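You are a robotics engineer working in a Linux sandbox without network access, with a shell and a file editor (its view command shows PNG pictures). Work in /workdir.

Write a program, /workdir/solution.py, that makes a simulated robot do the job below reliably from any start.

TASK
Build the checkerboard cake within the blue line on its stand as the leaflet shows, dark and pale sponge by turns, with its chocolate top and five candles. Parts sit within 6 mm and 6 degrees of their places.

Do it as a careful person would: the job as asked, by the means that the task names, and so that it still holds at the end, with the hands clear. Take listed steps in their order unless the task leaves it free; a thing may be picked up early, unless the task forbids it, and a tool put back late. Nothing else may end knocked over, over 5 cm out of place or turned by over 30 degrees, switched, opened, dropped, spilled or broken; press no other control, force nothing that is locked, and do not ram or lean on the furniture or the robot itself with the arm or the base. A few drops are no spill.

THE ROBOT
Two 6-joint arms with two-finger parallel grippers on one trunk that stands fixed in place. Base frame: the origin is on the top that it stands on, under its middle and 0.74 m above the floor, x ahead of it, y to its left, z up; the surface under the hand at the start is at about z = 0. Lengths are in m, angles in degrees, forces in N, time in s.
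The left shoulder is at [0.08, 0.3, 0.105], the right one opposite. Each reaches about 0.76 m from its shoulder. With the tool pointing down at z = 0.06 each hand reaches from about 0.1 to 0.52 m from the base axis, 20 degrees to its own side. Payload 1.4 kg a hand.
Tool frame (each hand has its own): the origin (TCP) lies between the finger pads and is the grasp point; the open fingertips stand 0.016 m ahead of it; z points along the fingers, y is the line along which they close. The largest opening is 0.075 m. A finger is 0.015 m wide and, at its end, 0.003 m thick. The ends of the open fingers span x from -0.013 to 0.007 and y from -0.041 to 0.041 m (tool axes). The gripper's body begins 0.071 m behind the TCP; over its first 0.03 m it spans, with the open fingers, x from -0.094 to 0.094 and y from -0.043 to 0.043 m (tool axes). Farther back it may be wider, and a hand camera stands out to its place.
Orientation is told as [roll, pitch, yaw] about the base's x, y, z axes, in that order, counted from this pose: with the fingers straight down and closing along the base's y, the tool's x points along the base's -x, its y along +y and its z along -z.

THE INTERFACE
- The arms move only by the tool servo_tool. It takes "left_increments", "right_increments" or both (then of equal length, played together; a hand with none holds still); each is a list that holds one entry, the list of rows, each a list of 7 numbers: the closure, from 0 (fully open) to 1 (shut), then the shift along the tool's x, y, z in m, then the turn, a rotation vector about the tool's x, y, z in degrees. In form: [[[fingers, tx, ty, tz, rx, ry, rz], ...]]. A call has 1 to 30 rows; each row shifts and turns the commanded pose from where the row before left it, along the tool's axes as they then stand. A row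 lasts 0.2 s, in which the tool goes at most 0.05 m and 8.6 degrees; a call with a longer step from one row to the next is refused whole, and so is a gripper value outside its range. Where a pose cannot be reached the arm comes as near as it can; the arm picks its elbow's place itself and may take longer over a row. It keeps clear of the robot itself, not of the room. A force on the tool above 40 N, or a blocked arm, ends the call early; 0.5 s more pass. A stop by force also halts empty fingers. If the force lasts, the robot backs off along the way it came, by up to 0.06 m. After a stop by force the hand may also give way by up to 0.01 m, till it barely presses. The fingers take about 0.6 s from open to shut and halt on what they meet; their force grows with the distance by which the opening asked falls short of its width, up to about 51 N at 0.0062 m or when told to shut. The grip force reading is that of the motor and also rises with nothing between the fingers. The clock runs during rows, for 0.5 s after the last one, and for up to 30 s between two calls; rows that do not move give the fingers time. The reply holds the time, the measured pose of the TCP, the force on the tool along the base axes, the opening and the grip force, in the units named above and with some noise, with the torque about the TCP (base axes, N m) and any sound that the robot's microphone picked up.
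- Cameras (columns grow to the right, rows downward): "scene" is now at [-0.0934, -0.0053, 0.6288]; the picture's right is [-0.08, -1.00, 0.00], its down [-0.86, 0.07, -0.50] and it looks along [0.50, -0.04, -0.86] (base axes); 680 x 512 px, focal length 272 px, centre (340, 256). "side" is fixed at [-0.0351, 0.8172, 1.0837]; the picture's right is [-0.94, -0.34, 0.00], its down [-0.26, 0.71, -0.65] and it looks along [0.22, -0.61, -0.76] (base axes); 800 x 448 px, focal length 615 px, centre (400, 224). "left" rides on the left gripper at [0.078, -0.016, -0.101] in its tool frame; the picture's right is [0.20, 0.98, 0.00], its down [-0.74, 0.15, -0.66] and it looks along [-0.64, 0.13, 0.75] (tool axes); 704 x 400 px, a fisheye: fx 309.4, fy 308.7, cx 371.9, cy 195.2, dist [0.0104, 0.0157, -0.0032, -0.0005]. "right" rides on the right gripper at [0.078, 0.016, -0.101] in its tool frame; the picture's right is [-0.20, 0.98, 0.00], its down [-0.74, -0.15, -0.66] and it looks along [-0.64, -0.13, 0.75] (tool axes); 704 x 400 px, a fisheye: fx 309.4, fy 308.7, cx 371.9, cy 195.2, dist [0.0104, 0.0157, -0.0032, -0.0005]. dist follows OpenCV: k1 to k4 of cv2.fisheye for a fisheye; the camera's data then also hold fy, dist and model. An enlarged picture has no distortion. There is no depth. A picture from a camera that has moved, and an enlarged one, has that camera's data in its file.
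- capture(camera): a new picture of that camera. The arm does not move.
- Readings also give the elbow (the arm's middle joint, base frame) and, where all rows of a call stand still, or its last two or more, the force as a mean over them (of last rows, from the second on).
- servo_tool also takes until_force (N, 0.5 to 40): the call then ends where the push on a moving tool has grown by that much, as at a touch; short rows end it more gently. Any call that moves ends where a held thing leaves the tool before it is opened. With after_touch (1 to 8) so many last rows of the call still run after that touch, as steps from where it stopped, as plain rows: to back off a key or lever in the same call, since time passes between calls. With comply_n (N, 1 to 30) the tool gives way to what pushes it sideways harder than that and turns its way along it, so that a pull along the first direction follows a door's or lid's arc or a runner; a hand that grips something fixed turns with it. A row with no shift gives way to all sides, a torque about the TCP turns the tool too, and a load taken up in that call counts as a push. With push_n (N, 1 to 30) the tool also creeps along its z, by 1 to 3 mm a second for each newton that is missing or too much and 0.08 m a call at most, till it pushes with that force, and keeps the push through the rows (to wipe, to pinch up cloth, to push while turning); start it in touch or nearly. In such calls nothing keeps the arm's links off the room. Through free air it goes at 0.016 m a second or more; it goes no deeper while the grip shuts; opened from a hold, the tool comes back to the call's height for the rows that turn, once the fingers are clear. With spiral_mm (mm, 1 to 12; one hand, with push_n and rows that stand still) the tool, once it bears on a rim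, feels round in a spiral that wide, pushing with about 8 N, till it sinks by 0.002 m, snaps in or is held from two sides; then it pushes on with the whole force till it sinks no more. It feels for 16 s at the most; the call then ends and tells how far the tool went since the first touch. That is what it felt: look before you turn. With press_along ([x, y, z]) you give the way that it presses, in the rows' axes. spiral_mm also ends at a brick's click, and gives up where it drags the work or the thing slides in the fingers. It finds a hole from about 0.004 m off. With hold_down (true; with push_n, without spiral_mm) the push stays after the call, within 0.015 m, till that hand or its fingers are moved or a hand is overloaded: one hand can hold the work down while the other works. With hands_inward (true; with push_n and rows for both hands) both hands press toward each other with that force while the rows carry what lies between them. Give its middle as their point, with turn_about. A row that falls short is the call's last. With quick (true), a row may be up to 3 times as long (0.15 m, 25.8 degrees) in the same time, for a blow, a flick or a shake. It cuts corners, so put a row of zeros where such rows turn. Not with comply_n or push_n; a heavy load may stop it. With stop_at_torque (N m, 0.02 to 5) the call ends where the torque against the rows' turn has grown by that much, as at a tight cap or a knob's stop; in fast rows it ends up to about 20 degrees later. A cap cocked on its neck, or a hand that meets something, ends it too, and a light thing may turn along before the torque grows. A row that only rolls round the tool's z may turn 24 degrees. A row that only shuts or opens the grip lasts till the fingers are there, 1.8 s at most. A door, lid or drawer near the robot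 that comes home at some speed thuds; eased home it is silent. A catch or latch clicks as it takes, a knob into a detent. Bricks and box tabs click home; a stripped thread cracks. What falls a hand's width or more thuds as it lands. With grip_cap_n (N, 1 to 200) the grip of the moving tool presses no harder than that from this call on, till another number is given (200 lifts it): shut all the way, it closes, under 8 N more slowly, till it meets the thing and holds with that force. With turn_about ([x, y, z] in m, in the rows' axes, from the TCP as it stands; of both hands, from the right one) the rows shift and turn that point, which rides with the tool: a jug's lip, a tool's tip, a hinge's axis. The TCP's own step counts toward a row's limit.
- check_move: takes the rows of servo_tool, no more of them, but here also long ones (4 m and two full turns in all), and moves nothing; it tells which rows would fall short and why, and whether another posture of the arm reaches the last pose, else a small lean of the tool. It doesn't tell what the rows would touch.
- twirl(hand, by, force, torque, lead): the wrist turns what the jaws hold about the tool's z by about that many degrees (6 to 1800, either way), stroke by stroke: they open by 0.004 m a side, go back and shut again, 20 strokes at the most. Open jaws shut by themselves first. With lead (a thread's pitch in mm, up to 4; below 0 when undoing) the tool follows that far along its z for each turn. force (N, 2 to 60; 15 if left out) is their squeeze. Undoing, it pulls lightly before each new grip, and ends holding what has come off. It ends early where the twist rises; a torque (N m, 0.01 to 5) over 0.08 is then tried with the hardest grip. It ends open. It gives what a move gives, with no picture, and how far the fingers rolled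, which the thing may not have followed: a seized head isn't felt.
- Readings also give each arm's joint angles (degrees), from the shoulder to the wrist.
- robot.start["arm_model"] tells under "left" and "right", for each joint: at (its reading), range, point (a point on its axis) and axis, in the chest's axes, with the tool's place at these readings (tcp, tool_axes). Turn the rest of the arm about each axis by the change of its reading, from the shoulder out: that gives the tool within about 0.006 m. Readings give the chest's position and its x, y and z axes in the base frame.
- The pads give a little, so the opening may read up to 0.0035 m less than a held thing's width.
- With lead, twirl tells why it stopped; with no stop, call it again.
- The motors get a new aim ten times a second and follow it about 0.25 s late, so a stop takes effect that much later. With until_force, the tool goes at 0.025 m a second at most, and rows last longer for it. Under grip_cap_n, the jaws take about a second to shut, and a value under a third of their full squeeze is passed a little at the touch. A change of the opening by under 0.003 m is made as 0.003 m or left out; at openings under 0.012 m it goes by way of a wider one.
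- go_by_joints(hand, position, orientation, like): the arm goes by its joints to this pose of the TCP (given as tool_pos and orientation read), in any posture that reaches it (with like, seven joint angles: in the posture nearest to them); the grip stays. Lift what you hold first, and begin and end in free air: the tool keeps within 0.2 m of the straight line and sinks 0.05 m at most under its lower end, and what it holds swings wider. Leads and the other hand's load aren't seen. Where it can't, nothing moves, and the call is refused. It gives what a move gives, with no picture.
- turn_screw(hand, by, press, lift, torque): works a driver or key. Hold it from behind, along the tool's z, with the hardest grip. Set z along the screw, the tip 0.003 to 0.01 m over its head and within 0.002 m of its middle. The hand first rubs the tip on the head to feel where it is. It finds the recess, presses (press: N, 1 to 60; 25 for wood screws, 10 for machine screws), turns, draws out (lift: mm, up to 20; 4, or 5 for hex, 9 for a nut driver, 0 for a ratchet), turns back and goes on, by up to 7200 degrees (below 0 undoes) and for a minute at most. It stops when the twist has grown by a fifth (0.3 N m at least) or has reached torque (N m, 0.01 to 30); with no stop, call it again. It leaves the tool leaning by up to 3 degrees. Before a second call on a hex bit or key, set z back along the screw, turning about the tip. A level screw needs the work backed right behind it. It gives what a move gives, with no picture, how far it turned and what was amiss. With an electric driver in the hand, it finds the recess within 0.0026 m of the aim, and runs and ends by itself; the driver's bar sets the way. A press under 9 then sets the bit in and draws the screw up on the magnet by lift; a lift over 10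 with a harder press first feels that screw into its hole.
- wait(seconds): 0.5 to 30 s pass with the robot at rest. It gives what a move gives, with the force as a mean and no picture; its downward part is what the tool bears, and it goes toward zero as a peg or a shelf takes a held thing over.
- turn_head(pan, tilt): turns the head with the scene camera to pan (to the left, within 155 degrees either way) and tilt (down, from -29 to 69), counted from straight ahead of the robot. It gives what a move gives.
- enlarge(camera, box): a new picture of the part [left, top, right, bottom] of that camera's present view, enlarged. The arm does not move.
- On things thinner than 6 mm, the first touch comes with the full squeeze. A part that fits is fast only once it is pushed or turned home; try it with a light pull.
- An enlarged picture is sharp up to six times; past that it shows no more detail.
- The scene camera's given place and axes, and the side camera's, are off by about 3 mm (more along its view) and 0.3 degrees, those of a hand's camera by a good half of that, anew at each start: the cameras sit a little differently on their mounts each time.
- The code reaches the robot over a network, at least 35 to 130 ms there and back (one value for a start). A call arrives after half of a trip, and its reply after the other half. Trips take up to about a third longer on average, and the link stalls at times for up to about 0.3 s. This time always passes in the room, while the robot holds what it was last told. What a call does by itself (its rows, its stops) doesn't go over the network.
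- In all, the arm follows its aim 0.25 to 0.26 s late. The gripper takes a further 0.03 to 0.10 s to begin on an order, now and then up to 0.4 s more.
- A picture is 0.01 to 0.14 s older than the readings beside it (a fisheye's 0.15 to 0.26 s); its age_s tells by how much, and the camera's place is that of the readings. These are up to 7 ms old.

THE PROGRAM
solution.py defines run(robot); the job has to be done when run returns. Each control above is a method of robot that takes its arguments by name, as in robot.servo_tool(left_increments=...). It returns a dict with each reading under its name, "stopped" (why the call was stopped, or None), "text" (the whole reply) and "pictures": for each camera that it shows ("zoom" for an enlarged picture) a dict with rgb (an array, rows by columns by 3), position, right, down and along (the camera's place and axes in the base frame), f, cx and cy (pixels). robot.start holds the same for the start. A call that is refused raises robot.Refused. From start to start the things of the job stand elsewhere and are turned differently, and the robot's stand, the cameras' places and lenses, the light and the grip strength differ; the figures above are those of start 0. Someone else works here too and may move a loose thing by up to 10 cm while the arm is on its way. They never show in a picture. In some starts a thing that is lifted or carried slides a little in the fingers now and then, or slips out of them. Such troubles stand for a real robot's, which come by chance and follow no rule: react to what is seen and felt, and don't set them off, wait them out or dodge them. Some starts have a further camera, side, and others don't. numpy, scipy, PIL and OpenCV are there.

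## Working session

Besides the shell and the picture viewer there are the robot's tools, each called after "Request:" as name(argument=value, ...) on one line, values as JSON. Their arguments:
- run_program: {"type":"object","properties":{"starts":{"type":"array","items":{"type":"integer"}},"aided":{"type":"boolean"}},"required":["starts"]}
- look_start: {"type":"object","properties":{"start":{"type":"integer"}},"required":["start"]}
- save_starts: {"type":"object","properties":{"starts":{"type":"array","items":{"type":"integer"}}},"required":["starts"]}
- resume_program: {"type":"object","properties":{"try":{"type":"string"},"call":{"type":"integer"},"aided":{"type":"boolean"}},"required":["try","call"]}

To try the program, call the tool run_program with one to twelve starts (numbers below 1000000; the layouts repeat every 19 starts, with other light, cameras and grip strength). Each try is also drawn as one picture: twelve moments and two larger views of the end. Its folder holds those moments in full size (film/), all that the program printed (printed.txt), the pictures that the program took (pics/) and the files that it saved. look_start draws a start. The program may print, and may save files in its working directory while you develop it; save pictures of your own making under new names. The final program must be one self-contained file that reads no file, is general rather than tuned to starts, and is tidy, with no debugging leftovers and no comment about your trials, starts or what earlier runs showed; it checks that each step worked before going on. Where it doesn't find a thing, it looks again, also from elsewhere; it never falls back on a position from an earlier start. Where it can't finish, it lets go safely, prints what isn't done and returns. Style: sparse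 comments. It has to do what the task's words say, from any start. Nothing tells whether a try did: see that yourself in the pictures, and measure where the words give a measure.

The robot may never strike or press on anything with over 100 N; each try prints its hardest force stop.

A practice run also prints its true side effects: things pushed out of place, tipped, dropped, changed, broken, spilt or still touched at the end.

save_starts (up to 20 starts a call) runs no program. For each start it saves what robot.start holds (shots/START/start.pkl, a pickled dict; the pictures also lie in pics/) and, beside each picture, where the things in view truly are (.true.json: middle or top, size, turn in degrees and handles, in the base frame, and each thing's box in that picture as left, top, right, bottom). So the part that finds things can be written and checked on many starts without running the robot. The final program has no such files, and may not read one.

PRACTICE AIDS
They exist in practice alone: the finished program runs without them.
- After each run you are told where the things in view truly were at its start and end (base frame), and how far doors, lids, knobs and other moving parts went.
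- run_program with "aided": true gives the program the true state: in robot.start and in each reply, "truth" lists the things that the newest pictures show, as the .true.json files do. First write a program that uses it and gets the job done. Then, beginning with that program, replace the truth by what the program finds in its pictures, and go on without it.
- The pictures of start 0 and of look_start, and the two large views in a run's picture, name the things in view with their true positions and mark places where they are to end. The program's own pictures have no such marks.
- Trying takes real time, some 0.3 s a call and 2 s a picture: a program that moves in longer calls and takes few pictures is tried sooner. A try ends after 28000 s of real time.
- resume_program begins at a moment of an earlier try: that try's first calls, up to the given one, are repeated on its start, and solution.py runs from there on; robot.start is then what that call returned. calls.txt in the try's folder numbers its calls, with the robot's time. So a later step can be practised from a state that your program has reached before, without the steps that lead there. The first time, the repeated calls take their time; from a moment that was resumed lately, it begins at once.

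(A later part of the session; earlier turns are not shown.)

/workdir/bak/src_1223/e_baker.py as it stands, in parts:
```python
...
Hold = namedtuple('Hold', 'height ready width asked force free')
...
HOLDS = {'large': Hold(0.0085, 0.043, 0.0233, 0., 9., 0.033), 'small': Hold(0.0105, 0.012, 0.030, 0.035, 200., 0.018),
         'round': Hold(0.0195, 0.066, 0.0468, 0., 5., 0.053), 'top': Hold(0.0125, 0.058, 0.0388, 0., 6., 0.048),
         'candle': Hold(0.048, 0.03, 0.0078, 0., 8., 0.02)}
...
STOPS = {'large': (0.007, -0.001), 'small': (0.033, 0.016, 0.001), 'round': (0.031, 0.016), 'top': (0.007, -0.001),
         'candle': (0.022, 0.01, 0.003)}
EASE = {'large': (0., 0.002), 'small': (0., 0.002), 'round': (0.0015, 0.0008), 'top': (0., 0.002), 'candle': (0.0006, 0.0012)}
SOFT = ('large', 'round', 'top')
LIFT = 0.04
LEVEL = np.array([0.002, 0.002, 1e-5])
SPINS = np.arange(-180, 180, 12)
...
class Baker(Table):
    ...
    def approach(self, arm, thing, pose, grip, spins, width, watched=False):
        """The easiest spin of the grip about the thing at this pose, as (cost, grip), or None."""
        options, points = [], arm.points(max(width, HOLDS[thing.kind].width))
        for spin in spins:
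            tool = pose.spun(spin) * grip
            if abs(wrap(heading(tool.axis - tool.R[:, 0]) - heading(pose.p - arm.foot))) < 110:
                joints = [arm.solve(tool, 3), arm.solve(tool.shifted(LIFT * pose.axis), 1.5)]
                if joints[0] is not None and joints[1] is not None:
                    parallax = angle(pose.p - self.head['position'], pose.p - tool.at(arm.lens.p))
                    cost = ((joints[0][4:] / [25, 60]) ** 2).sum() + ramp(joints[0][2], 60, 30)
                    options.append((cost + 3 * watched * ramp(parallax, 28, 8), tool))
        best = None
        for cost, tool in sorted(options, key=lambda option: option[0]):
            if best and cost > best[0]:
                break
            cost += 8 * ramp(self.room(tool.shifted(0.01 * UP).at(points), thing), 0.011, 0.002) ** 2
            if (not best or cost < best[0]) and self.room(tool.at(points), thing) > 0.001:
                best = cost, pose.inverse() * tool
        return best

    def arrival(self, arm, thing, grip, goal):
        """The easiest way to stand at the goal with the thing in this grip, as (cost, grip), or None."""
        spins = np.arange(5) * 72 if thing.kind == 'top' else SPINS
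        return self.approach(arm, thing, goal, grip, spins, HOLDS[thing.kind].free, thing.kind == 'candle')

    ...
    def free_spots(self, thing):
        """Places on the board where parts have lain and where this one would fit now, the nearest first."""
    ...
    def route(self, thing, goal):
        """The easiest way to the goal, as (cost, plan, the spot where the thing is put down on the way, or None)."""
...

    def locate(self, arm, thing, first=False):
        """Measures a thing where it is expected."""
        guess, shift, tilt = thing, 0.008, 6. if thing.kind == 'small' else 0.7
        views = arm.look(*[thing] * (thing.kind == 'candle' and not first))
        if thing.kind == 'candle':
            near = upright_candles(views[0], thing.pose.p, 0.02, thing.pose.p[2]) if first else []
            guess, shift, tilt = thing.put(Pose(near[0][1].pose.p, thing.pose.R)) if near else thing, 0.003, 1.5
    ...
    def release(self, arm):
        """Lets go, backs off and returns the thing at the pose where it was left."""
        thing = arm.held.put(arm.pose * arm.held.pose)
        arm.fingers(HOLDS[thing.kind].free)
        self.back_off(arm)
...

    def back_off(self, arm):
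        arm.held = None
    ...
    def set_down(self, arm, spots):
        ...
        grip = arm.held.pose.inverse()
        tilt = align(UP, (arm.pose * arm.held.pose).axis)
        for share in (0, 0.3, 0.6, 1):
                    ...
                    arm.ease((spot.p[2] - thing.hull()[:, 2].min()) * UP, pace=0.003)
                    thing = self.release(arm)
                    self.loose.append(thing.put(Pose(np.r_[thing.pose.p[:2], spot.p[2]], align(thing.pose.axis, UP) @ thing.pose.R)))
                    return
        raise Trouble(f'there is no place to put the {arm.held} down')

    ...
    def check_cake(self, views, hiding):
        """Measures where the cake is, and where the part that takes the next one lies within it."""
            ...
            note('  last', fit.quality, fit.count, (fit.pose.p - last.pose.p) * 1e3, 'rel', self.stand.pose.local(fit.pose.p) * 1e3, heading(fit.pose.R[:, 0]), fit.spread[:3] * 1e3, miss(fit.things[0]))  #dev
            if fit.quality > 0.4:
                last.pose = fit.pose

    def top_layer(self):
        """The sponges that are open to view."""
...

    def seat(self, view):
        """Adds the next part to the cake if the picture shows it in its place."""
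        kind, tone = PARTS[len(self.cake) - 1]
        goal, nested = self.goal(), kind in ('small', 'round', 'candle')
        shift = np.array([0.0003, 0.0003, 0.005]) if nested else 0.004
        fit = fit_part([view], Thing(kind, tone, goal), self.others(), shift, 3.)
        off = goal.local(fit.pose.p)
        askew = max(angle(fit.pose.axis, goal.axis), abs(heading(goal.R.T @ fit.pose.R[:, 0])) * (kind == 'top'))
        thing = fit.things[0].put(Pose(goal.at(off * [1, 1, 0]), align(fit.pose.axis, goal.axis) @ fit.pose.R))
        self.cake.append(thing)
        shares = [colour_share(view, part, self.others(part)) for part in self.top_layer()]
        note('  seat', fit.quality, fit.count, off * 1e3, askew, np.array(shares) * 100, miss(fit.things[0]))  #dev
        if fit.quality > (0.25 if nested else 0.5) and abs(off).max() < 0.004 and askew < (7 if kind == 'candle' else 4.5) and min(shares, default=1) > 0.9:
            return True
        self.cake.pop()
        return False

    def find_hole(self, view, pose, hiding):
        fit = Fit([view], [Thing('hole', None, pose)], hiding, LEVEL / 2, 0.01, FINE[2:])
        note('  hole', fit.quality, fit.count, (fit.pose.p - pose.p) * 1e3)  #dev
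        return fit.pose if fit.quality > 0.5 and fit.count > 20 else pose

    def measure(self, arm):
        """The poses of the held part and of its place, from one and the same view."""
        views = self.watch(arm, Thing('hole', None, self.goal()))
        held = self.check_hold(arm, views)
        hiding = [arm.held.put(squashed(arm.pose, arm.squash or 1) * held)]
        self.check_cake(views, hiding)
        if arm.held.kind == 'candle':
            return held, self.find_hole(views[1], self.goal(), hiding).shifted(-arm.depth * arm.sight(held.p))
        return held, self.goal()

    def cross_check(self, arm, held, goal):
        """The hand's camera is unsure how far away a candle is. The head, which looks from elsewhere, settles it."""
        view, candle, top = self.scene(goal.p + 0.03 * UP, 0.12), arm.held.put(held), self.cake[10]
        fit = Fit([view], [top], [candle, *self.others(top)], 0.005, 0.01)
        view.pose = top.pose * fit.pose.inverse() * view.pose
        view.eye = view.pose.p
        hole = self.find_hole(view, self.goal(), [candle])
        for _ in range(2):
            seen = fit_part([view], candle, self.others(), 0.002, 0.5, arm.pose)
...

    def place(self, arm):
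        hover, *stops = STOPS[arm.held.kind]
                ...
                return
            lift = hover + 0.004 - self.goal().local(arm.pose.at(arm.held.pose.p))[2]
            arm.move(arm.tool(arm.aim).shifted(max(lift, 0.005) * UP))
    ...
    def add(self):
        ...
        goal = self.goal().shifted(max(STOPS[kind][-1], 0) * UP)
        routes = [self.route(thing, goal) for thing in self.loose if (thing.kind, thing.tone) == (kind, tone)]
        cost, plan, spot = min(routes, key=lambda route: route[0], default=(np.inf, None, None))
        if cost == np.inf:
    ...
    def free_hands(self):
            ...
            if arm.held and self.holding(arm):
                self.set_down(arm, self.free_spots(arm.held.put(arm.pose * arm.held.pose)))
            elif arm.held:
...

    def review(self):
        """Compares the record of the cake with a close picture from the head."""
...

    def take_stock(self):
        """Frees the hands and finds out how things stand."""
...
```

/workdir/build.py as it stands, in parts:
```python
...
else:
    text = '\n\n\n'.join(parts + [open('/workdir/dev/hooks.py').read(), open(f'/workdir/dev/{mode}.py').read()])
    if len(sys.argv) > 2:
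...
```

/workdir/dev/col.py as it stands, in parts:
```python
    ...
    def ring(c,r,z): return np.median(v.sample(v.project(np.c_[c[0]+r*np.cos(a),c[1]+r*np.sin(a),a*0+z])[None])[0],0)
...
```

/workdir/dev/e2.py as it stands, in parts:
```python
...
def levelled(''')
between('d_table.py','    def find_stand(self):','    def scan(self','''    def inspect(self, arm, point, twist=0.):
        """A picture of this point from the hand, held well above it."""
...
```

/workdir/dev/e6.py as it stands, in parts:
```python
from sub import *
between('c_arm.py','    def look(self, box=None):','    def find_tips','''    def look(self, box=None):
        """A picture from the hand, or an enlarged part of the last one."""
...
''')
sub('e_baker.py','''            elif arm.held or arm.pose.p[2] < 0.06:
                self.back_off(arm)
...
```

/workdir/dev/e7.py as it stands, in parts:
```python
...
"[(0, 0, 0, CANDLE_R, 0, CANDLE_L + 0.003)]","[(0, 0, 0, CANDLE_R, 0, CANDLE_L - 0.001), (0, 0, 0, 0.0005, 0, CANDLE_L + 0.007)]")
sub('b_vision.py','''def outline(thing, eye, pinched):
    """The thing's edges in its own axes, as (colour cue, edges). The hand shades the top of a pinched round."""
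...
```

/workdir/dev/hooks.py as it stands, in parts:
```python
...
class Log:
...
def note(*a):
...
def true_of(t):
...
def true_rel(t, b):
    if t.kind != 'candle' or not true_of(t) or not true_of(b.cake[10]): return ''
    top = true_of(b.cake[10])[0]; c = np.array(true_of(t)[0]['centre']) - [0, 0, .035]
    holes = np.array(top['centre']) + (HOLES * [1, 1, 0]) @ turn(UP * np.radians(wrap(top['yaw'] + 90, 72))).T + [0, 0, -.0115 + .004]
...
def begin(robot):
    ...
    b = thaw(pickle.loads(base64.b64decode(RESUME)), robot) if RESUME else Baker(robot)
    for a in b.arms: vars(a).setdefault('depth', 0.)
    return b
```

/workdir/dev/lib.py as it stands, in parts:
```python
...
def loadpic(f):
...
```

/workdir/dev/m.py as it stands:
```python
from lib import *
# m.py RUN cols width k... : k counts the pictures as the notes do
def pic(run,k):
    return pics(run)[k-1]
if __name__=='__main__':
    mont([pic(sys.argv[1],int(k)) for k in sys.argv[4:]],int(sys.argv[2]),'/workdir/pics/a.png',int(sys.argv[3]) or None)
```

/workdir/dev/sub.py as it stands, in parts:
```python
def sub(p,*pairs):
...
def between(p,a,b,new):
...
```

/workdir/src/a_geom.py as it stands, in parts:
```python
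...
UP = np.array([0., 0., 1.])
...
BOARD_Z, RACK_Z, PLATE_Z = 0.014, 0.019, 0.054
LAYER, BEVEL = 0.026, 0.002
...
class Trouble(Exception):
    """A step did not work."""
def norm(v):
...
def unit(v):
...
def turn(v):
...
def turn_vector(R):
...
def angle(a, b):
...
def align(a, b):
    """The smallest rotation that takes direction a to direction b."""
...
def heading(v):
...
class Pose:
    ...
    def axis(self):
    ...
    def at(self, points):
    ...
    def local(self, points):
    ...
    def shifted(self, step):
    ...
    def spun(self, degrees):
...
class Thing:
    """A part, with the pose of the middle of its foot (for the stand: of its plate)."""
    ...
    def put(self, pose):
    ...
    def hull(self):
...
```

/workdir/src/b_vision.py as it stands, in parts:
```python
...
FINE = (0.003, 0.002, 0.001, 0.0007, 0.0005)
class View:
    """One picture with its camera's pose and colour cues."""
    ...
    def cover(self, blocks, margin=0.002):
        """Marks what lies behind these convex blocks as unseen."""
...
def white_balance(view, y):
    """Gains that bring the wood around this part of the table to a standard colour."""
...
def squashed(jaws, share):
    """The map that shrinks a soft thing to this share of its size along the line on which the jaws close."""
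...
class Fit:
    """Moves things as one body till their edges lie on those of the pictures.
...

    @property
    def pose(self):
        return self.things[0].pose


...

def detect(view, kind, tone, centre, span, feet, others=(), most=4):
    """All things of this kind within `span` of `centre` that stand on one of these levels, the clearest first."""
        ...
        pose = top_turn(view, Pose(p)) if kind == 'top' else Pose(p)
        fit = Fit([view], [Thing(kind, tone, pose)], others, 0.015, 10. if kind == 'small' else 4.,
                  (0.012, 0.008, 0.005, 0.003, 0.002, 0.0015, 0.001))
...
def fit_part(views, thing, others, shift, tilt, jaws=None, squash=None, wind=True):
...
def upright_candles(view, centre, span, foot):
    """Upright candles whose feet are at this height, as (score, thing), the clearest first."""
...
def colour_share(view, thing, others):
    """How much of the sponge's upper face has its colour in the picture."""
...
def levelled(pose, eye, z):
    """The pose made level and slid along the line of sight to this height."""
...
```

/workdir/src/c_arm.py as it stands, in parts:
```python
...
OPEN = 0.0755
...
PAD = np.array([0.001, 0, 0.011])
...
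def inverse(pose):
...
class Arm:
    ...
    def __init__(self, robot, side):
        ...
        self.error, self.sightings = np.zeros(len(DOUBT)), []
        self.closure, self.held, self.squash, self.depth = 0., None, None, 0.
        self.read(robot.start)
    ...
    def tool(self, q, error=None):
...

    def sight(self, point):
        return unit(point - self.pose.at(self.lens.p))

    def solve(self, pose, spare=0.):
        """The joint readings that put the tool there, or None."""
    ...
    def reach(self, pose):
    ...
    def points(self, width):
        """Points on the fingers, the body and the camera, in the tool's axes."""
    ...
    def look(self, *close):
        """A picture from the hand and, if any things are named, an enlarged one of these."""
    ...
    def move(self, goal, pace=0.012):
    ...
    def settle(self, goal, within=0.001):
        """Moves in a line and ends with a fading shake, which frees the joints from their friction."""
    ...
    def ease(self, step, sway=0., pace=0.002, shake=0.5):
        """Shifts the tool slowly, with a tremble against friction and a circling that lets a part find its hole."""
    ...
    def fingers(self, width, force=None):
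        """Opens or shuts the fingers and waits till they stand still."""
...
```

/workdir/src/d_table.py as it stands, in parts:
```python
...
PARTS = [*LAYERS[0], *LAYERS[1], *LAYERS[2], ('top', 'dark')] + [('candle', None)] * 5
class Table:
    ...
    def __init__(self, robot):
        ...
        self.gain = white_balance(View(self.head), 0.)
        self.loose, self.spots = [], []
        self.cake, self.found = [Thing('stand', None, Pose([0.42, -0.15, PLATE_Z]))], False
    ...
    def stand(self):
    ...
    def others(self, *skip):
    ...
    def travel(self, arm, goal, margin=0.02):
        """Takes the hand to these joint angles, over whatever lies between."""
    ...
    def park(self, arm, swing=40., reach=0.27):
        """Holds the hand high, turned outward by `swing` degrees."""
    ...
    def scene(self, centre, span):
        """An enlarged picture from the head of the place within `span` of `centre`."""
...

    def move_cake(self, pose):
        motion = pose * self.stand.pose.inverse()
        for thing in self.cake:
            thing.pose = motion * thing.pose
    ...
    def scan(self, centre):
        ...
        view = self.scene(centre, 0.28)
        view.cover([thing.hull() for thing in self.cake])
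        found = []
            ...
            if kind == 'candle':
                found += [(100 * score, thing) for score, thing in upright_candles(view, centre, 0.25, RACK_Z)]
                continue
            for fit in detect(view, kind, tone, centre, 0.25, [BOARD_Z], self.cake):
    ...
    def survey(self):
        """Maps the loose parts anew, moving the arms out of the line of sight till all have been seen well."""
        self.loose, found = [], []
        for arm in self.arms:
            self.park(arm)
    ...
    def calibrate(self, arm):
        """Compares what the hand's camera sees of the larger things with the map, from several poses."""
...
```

```bash
cd /workdir/dev; export PYTHONPATH=/workdir/dev; cat > /tmp/ed2.py <<'EOF'
from sub import *
sub('c_arm.py',"self.closure, self.held, self.squash, self.depth = 0., None, None, 0.","self.closure, self.held, self.squash, self.bias = 0., None, None, np.zeros(3)",
"""    def sight(self, point):
        return unit(point - self.pose.at(self.lens.p))
""","""    @property
    def load(self):
        return self.held.put(self.pose * self.held.pose)
""")
sub('/workdir/dev/hooks.py',"vars(a).setdefault('depth', 0.)","vars(a).setdefault('bias', np.zeros(3))\n    vars(b).setdefault('tries', 0); vars(b).setdefault('stray', None)",
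"""    if t.kind != 'candle' or not true_of(t) or not true_of(b.cake[10]): return ''
""","""    ref = b.cake[10] if t.kind == 'candle' else b.cake[-1] if t.kind in ('small', 'round') else b.stand
    if not true_of(t) or not true_of(ref): return ''
    if t.kind != 'candle':
        return f"| true rel {(np.array(true_of(t)[0]['centre']) - true_of(ref)[0]['centre']) * 1e3 - [0, 0, (ref is b.stand) * (33 + 26 * ((len(b.cake) - 1) // 3) - (t.kind == 'top') * 1.5)]} t{true_of(t)[0]['tilt']}"
""")
sub('d_table.py',"self.loose, self.spots = [], []","self.loose, self.spots, self.stray, self.tries = [], [], None, 0",
"""        self.loose, found = [], []
""","""        self.loose, found = [], [(1e4, self.stray)] * bool(self.stray)
""",
"view.cover([thing.hull() for thing in self.cake])","view.cover([thing.hull() for thing in self.cake + [self.stray] if thing])",
"""                found += [(100 * score, thing) for score, thing in upright_candles(view, centre, 0.25, RACK_Z)]
""","""                for score, thing in upright_candles(view, centre, 0.25, RACK_Z):
                    fit = fit_part([view], thing, self.cake, 0.002, 1.)
                    note('  candle?', thing.pose.p * 1e3, score, fit.quality, fit.count)  #dev
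                    found += [(100 * score, thing)] * (fit.count > 20)
""")
sub('e_baker.py',"Hold(0.0195, 0.066, 0.0468, 0., 5., 0.053)","Hold(0.0195, 0.066, 0.0468, 0.0382, 6., 0.053)",
"LIFT = 0.04\n","NESTED = ('small', 'round', 'candle')\nLIFT = 0.04\n",
"joints = [arm.solve(tool, 3), arm.solve(tool.shifted(LIFT * pose.axis), 1.5)]","joints = [arm.solve(tool, spare), arm.solve(tool.shifted(LIFT * pose.axis), spare - 1.5)]",
"options, points = [], arm.points(max(width, HOLDS[thing.kind].width))","options, points, spare = [], arm.points(max(width, HOLDS[thing.kind].width)), 0 if arm.held else 3",
"spins, HOLDS[thing.kind].free, thing.kind == 'candle')","spins, HOLDS[thing.kind].free, thing.kind != 'small')",
"cost + 3 * watched * ramp","cost + 2 * watched * ramp")
between('e_baker.py',"    def locate(self","    def back_off",'''    def locate(self, arm, thing, tilt, first=False):
        """Measures a thing where it is expected."""
        guess, shift = thing, 0.003 if thing.kind == 'candle' else 0.008
        views = arm.look(*[thing] * (thing.kind == 'candle' and not first))
        if thing.kind == 'candle' and first:
            for _, seen in upright_candles(views[0], thing.pose.p, 0.02, thing.pose.p[2])[:1]:
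                guess = seen
        fit = fit_part(views, guess, self.others(thing), shift, tilt)
        note('  locate', thing, fit.quality, fit.count, (fit.pose.p - thing.pose.p) * 1e3, np.degrees(fit.pose.axis[:2]), fit.spread[:3] * 1e3, miss(fit.things[0]))  #dev
        if fit.quality < 0.45 or fit.count < 25:
            raise Trouble(f'the {thing} is not where it was')
        R = align(thing.pose.axis, fit.pose.axis) @ thing.pose.R
        thing.pose = fit.pose if thing.kind == 'top' else Pose(fit.pose.p, R)

    def watch(self, arm, *also):
        """Pictures of the held part. A candle is too slim to be measured without enlarging."""
        return arm.look(*[arm.load, *also] * (arm.held.kind == 'candle'))

    def check_hold(self, arm, views, first=False, sunk=False):
        """Measures how the thing sits in the fingers, in which it may have slid or swung.

        Too little is seen of a part that has sunk into its hole to search for it: it is only followed.
        """
        kind = arm.held.kind
        good = 0.6 if kind in ('top', 'candle') else 0.7

        def attempt(change, shift, tilt, wind=True):
            held = arm.held.put(arm.pose * Pose(PAD) * change * Pose(-PAD) * arm.held.pose)
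            return fit_part(views, held, self.others(), shift, tilt, arm.pose, arm.squash, wind)

        steady = kind in ('round', 'candle') and not first
        fit = attempt(Pose(0 * UP), *((0.0006, 2.) if steady else (0.002, 4.)), first)
        if not sunk and (fit.quality < good or norm(fit.pose.p - arm.load.pose.p) > (0.0008 if steady else 0.002)):
            sag = -0.005 * arm.pose.R[2]
            droop = np.array([np.sign(arm.held.pose.p[1]), 0, 0] if kind == 'large' else [0, 1, 0])
            angles = (0, 10, 25, 45, 70, 90) if kind == 'large' else (0, 8, -8, 20, -20, 35, -35)
            fits = [attempt(Pose(sag * (a == 0 or kind == 'large'), turn(np.radians(a) * droop)), 0.003, 8.) for a in angles]
            note('  slid?', fit.quality, fit.count, [(round(f.quality, 2), int(f.count)) for f in fits])  #dev
            best = max(fits, key=lambda fit: fit.quality ** 2 * fit.count)
            fit = best if best.quality ** 2 * best.count > 1.15 * fit.quality ** 2 * fit.count else fit
        note('  held', fit.quality, fit.count, (arm.pose.local(fit.pose.p) - arm.held.pose.p) * 1e3, np.degrees(fit.pose.axis[:2]), fit.spread[:3] * 1e3, arm.width * 1e3, fit.squash, miss(fit.things[0]))  #dev
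        if (fit.quality < 0.5 * good or fit.count < 15) and not (sunk and kind == 'round'):
            raise Trouble(f'the {arm.held} is not seen in the hand')
        arm.held.pose, arm.squash = arm.pose.inverse() * fit.pose, fit.squash

    def holding(self, arm):
        width = HOLDS[arm.held.kind].width
        return 0.026 < arm.width < 0.0335 if arm.held.kind == 'small' else 0.6 * width - 0.0012 < arm.width < width + 0.004

    def pick(self, arm, thing, grip):
        hold = HOLDS[thing.kind]
        tilt = 6. if thing.kind == 'small' or thing.pose.axis[2] < 0.9999 else 1.5 if thing.kind == 'candle' else 0.7
        for other in self.arms:
            if other is not arm:
                self.park(other)
        if not arm.sightings:
            self.calibrate(arm)
        arm.closure = 1 - hold.ready / OPEN
        self.travel(arm, arm.reach((thing.pose * grip).shifted(LIFT * thing.pose.axis)))
        for height in (0.026, 0):
            self.locate(arm, thing, tilt, height > 0)
            arm.settle((thing.pose * grip).shifted(height * thing.pose.axis), 0.0012 + height / 20)
        self.locate(arm, thing, tilt)
        if norm(arm.pose.p - thing.pose.at(grip.p)) > 0.005:
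            raise Trouble(f'the fingers are not around the {thing}')
        arm.fingers(hold.asked, hold.force)
        note('  gripped', arm.width * 1e3, Log.me.last[arm.side + '_grip_force'])  #dev
        self.loose.remove(thing)
        self.stray = None
        arm.held, arm.bias = thing.put(arm.pose.inverse() * thing.pose), np.zeros(3)
        arm.squash = min(arm.width / hold.width, 0.92) if thing.kind in SOFT else None
        if not self.holding(arm):
            raise Trouble(f'the fingers missed the {thing}')
        arm.move(arm.tool(arm.aim).shifted(0.03 * thing.pose.axis))
        self.check_hold(arm, self.watch(arm), True)
        slid = arm.held.pose.at(hold.height * UP) - grip.local(hold.height * UP)
        note('  slid', slid * 1e3)  #dev
        if norm(slid) > 0.008 and thing.kind != 'candle':
            raise Trouble(f'the {thing} has slid in the fingers')

    def release(self, arm):
        """Lets go, backs off and returns the thing at the pose where it was left."""
        thing = arm.load
        arm.fingers(HOLDS[thing.kind].free)
        self.back_off(arm)
        return thing

''')
sub('e_baker.py',"tilt = align(UP, (arm.pose * arm.held.pose).axis)","tilt = align(UP, arm.load.pose.axis)",
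"""                    thing = arm.held.put(arm.pose * arm.held.pose)
                    arm.ease((spot.p[2] - thing.hull()[:, 2].min())""","""                    arm.ease((spot.p[2] - arm.load.hull()[:, 2].min())""",
"self.free_spots(arm.held.put(arm.pose * arm.held.pose))","self.free_spots(arm.load)",
"self.goal().local(arm.pose.at(arm.held.pose.p))[2]","self.goal().local(arm.load.pose.p)[2]",
"""            if fit.quality > 0.4:
                last.pose = fit.pose
""","""            if fit.quality > 0.4:
                self.move_cake(fit.pose, self.cake.index(last))
""",
"""        routes = [self.route(thing, goal) for thing in self.loose if (thing.kind, thing.tone) == (kind, tone)]
""","""        things = [self.stray] if self.stray else [thing for thing in self.loose if (thing.kind, thing.tone) == (kind, tone)]
        routes = [self.route(thing, goal) for thing in things]
""")
sub('d_table.py',"""    def move_cake(self, pose):
        motion = pose * self.stand.pose.inverse()
        for thing in self.cake:""","""    def move_cake(self, pose, first=0):
        """Records a new pose for one part of the cake, which takes the later ones along."""
        motion = pose * self.cake[first].pose.inverse()
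        for thing in self.cake[first:]:""")
between('e_baker.py',"    def seat(self","    def place(self",'''    def seat(self, view):
        """Adds the next part to the cake if the picture shows it in its place."""
        kind, tone = PARTS[len(self.cake) - 1]
        goal, nested = self.goal(), kind in NESTED
        shift = np.array([0.0003, 0.0003, 0.005] if nested else [0.004, 0.004, 0.0006])
        fit = fit_part([view], Thing(kind, tone, goal), self.others(), shift, 3.)
        off = goal.local(fit.pose.p)
        askew = max(angle(fit.pose.axis, goal.axis), abs(heading(goal.R.T @ fit.pose.R[:, 0])) * (kind == 'top'))
        self.cake.append(fit.things[0].put(Pose(goal.at(off * [1, 1, 0]), align(fit.pose.axis, goal.axis) @ fit.pose.R)))
        shares = [colour_share(view, part, self.others(part)) for part in self.top_layer()]
        note('  seat', fit.quality, fit.count, off * 1e3, askew, np.array(shares) * 100, miss(fit.things[0]))  #dev
        placed = norm(off) < (0.004 if nested else min(0.002 + 0.0008 * self.tries, 0.0045)) and askew < (6 if nested else 3)
        if placed and fit.quality > (0.25 if nested else 0.5) and min(shares, default=1) > 0.9:
            self.tries = 0
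            return True
        self.cake.pop()
        return False

    def find_place(self, views, load):
        """Where the pictures show the place for this held part."""
        self.check_cake(views, [load])
        if load.kind == 'candle':
            fit = Fit(views[-1:], [Thing('hole', None, self.goal())], [load, *self.cake[11:]], LEVEL / 2, 0.01, FINE[2:])
            note('  hole', fit.quality, fit.count, (fit.pose.p - self.goal().p) * 1e3)  #dev
            if fit.quality > 0.5 and fit.count > 20:
                return fit.pose
        return self.goal()

    def measure(self, arm, sunk=False):
        """The poses of the held part and of its place, from one and the same view."""
        views = self.watch(arm, Thing('hole', None, self.goal()))
        self.check_hold(arm, views, sunk=sunk)
        load = arm.load.put(squashed(arm.pose, arm.squash or 1) * arm.load.pose)
        return arm.load.pose, self.find_place(views, load).shifted(-arm.bias)

    def cross_check(self, arm, held, goal):
        """Corrects the place by a picture from the head, above all along the hand camera's line of sight."""
        view, record = self.scene(goal.p + 0.02 * UP, 0.13), [thing.pose for thing in self.cake]
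        load = arm.held.put(squashed(arm.pose, arm.squash or 1) * held)
        with suppress(Trouble):
            shift = self.find_place([view], load).p - goal.p
            seen = arm.held.put(held.shifted(shift))
            for _ in range(2):
                fit = fit_part([view], seen, self.others(), 0.002, 0.5, arm.pose.shifted(shift), arm.squash)
                seen = fit.things[0]
            ray, sight = unit(held.p - view.eye), unit(held.p - arm.pose.at(arm.lens.p))
            across = np.eye(3) - np.outer(ray, ray)
            miss = across @ (seen.pose.p - held.p - shift)
            doubt = np.outer(sight, sight) + np.eye(3) * (0.02 if load.kind in NESTED else 0.4)
            step = doubt @ across @ np.linalg.solve(across @ doubt @ across + 0.015 * np.eye(3), miss)
            note('  cross', fit.quality, fit.count, 'miss', miss * 1e3, 'step', step * 1e3, 'parallax', angle(ray, sight), fit.squash)  #dev
            if fit.quality > 0.5 and fit.count > 25 and norm(arm.bias + step) < 0.006:
                arm.bias, goal = arm.bias + step, goal.shifted(-step)
        for thing, pose in zip(self.cake, record):
            thing.pose = pose
        return goal

    def line_up(self, arm, hover):
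        kind = arm.held.kind
        within = 0.0007 if kind in ('round', 'candle') else 0.0009
        for attempt in range(8):
            held, goal = self.measure(arm)
            if attempt == 1 and kind != 'small':
                goal = self.cross_check(arm, held, goal)
            error = goal.local(held.p) - hover * UP
            R = goal.spun(72 * round(heading(held.R[:, 0]) / 72)).R if kind == 'top' else align(held.axis, goal.axis) @ held.R
            askew = np.degrees(norm(turn_vector(held.R.T @ R)))
            note(' error', error * 1e3, askew, true_rel(arm.load, self))  #dev
            if attempt and norm(error[:2]) < within * (1 + attempt / 6) and abs(error[2]) < 0.003 and askew < 1.5 + attempt / 6:
                return held, goal
            arm.settle(Pose(goal.at(hover * UP), R) * arm.held.pose.inverse(), 0.8 * within)
        raise Trouble(f'the {arm.held} cannot be lined up')

    def lower(self, arm, held, goal):
        """Lowers the lined-up part and tells whether it can be let go there."""
        kind = arm.held.kind
        _, *stops = STOPS[kind]
        for stop in stops + 2 * stops[-1:]:
            height = stop
            if kind == 'round':
                # The fingertips must be able to open above the ring.
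                tips = held.local(arm.pose.at(arm.points(arm.width)))[:, 2].min()
                height = max(stop, LAYER + 0.004 - tips)
            arm.ease(goal.at(height * UP) - held.p, *EASE[kind])
            try:
                held, goal = self.measure(arm, kind in NESTED)
            except Trouble:
                return False
            *aside, above = goal.local(held.p) - height * UP
            tilt = angle(held.axis, goal.axis)
            note(' down', (goal.local(held.p) - height * UP) * 1e3, tilt, height * 1e3, true_rel(arm.load, self))  #dev
            if above > 0.006 or norm(aside) > 0.003 or tilt > (2.6 if kind == 'round' else 6) or height > stop + 0.004:
                return False
            if stop == stops[-1] and -0.003 < above < (0.002 if kind == 'round' else 0.0035):
                return True
        return False

''')
sub('e_baker.py',"""                thing = self.release(arm)
                self.loose.append(thing)
                view""","""                thing = self.release(arm)
                self.tries += 1
                self.loose.append(thing)
                view""")
between('e_baker.py',"    def review(self","    def take_stock",'''    def find_stray(self, view):
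        """The next part, if it lies on the stand or on the cake, but not in its place."""
        kind, tone = PARTS[len(self.cake) - 1]
        if kind == 'candle':
            return None
        goal = self.goal().p
        feet = goal[2] + LAYER * np.array([0.5, 1] if kind in NESTED else [0])
        for fit in detect(view, kind, tone, goal, 0.08, feet, self.cake, 3, 12.):
            thing = fit.things[0]
            note('  stray?', fit.quality, fit.count, (fit.pose.p - goal) * 1e3, angle(fit.pose.axis, UP), miss(thing))  #dev
            if abs(fit.pose.p[2] - feet[0]) < 0.03 and (kind == 'top' or colour_share(view, thing, self.cake) > 0.8):
                flat = angle(fit.pose.axis, UP) < 4 and abs(fit.pose.p[2] - feet[-1]) < 0.01
                return thing.put(levelled(fit.pose, view.eye, feet[-1])) if flat else thing

    def review(self):
        """Compares the record of the cake with a close picture from the head."""
        view = self.scene(self.stand.pose.p + 0.05 * UP, 0.14)
        self.loose, self.stray = [], None
        with suppress(Trouble):
            self.check_cake([view], [])
        self.move_cake(levelled(self.stand.pose, view.eye, PLATE_Z))
        for candle in self.cake[11:]:
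            fit = fit_part([view], candle, self.others(candle), 0.001, 3.)
            hole = Fit([view], [Thing('hole', None, candle.pose)], self.cake[11:].copy().remove(candle) or [], LEVEL / 2, 0.01, FINE[1:])
            note('  review', fit.quality, fit.count, (fit.pose.p - candle.pose.p) * 1e3, angle(fit.pose.axis, UP), 'hole', hole.quality, hole.count)  #dev
            if fit.quality < 0.25 and hole.quality > 0.6:
                self.cake.remove(candle)
        if self.done or self.seat(view):
            return
        self.stray = self.find_stray(view)
        for part in self.top_layer():
            share = colour_share(view, part, self.others(part) + [self.stray] * bool(self.stray))
            note('  review', part, share)  #dev
            if share < 0.5 and not self.stray:
                del self.cake[self.cake.index(part):]
                self.stray = self.find_stray(view)
                break

''')
sub('e_baker.py',"self.cake[11:].copy().remove(candle) or []","()")
sub('b_vision.py',"others=(), most=4):","others=(), most=4, tilt=4.):","10. if kind == 'small' else 4.,","max(tilt, 10. * (kind == 'small')),")
sub('e_baker.py',"miss = across @","gap = across @","np.eye(3), miss)","np.eye(3), gap)","'miss', miss * 1e3","'gap', gap * 1e3")
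EOF
python3 /tmp/ed2.py; cd ..; MOST=3 python3 build.py x_full; cat > dev/t24.py <<'EOF'
from m import *
# survey pictures: candle confirmation
for run,ns in (('026_start0',(2,3,312)),('026_start3',(2,3)),('026_start8',(2,)),('026_start14',(2,))):
    for f in [pic(run,n) for n in range(5,11) if 'zoom' in pic(run,n)][:4]+([pic(run,312)] if run=='026_start0' else []):
        v=View(loadpic(f)); v.gain=white_balance(v,-.1); c=v.eye+v.pose.axis*(.02-v.eye[2])/v.pose.axis[2]
        print(f[-25:],[(round(float(s),2),round(float(fit.quality),2),int(fit.count)) for s,t in upright_candles(v,c,.25,RACK_Z) for fit in [fit_part([v],t,(),.002,1.)]])
EOF
cd dev; python3 t24.py
```

```text
x_full 1458 lines  File "/tmp/ed2.py", line 137
    for thing in self.cake:""","""    def move_cake(self, pose, first=0):
                               ^^^^^^^^^^^^^^^^^^^^^^^^^^^^^^^^^^^^^^^^^^
SyntaxError: invalid syntax. Perhaps you forgot a comma?
Traceback (most recent call last):
  File "/workdir/dev/t24.py", line 1, in <module>
    from m import *
  File "/workdir/dev/m.py", line 1, in <module>
    from lib import *
  File "/workdir/dev/lib.py", line 2, in <module>
    exec("\n".join(open(f).read() for f in sorted(glob.glob("/workdir/src/[a-y]_*.py"))+["/workdir/dev/hooks.py"]))
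    ~~~~^^^^^^^^^^^^^^^^^^^^^^^^^^^^^^^^^^^^^^^^^^^^^^^^^^^^^^^^^^^^^^^^^^^^^^^^^^^^^^^^^^^^^^^^^^^^^^^^^^^^^^^^^^^
  File "<string>", line 9, in <module>
ModuleNotFoundError: No module named 'cv2'
```

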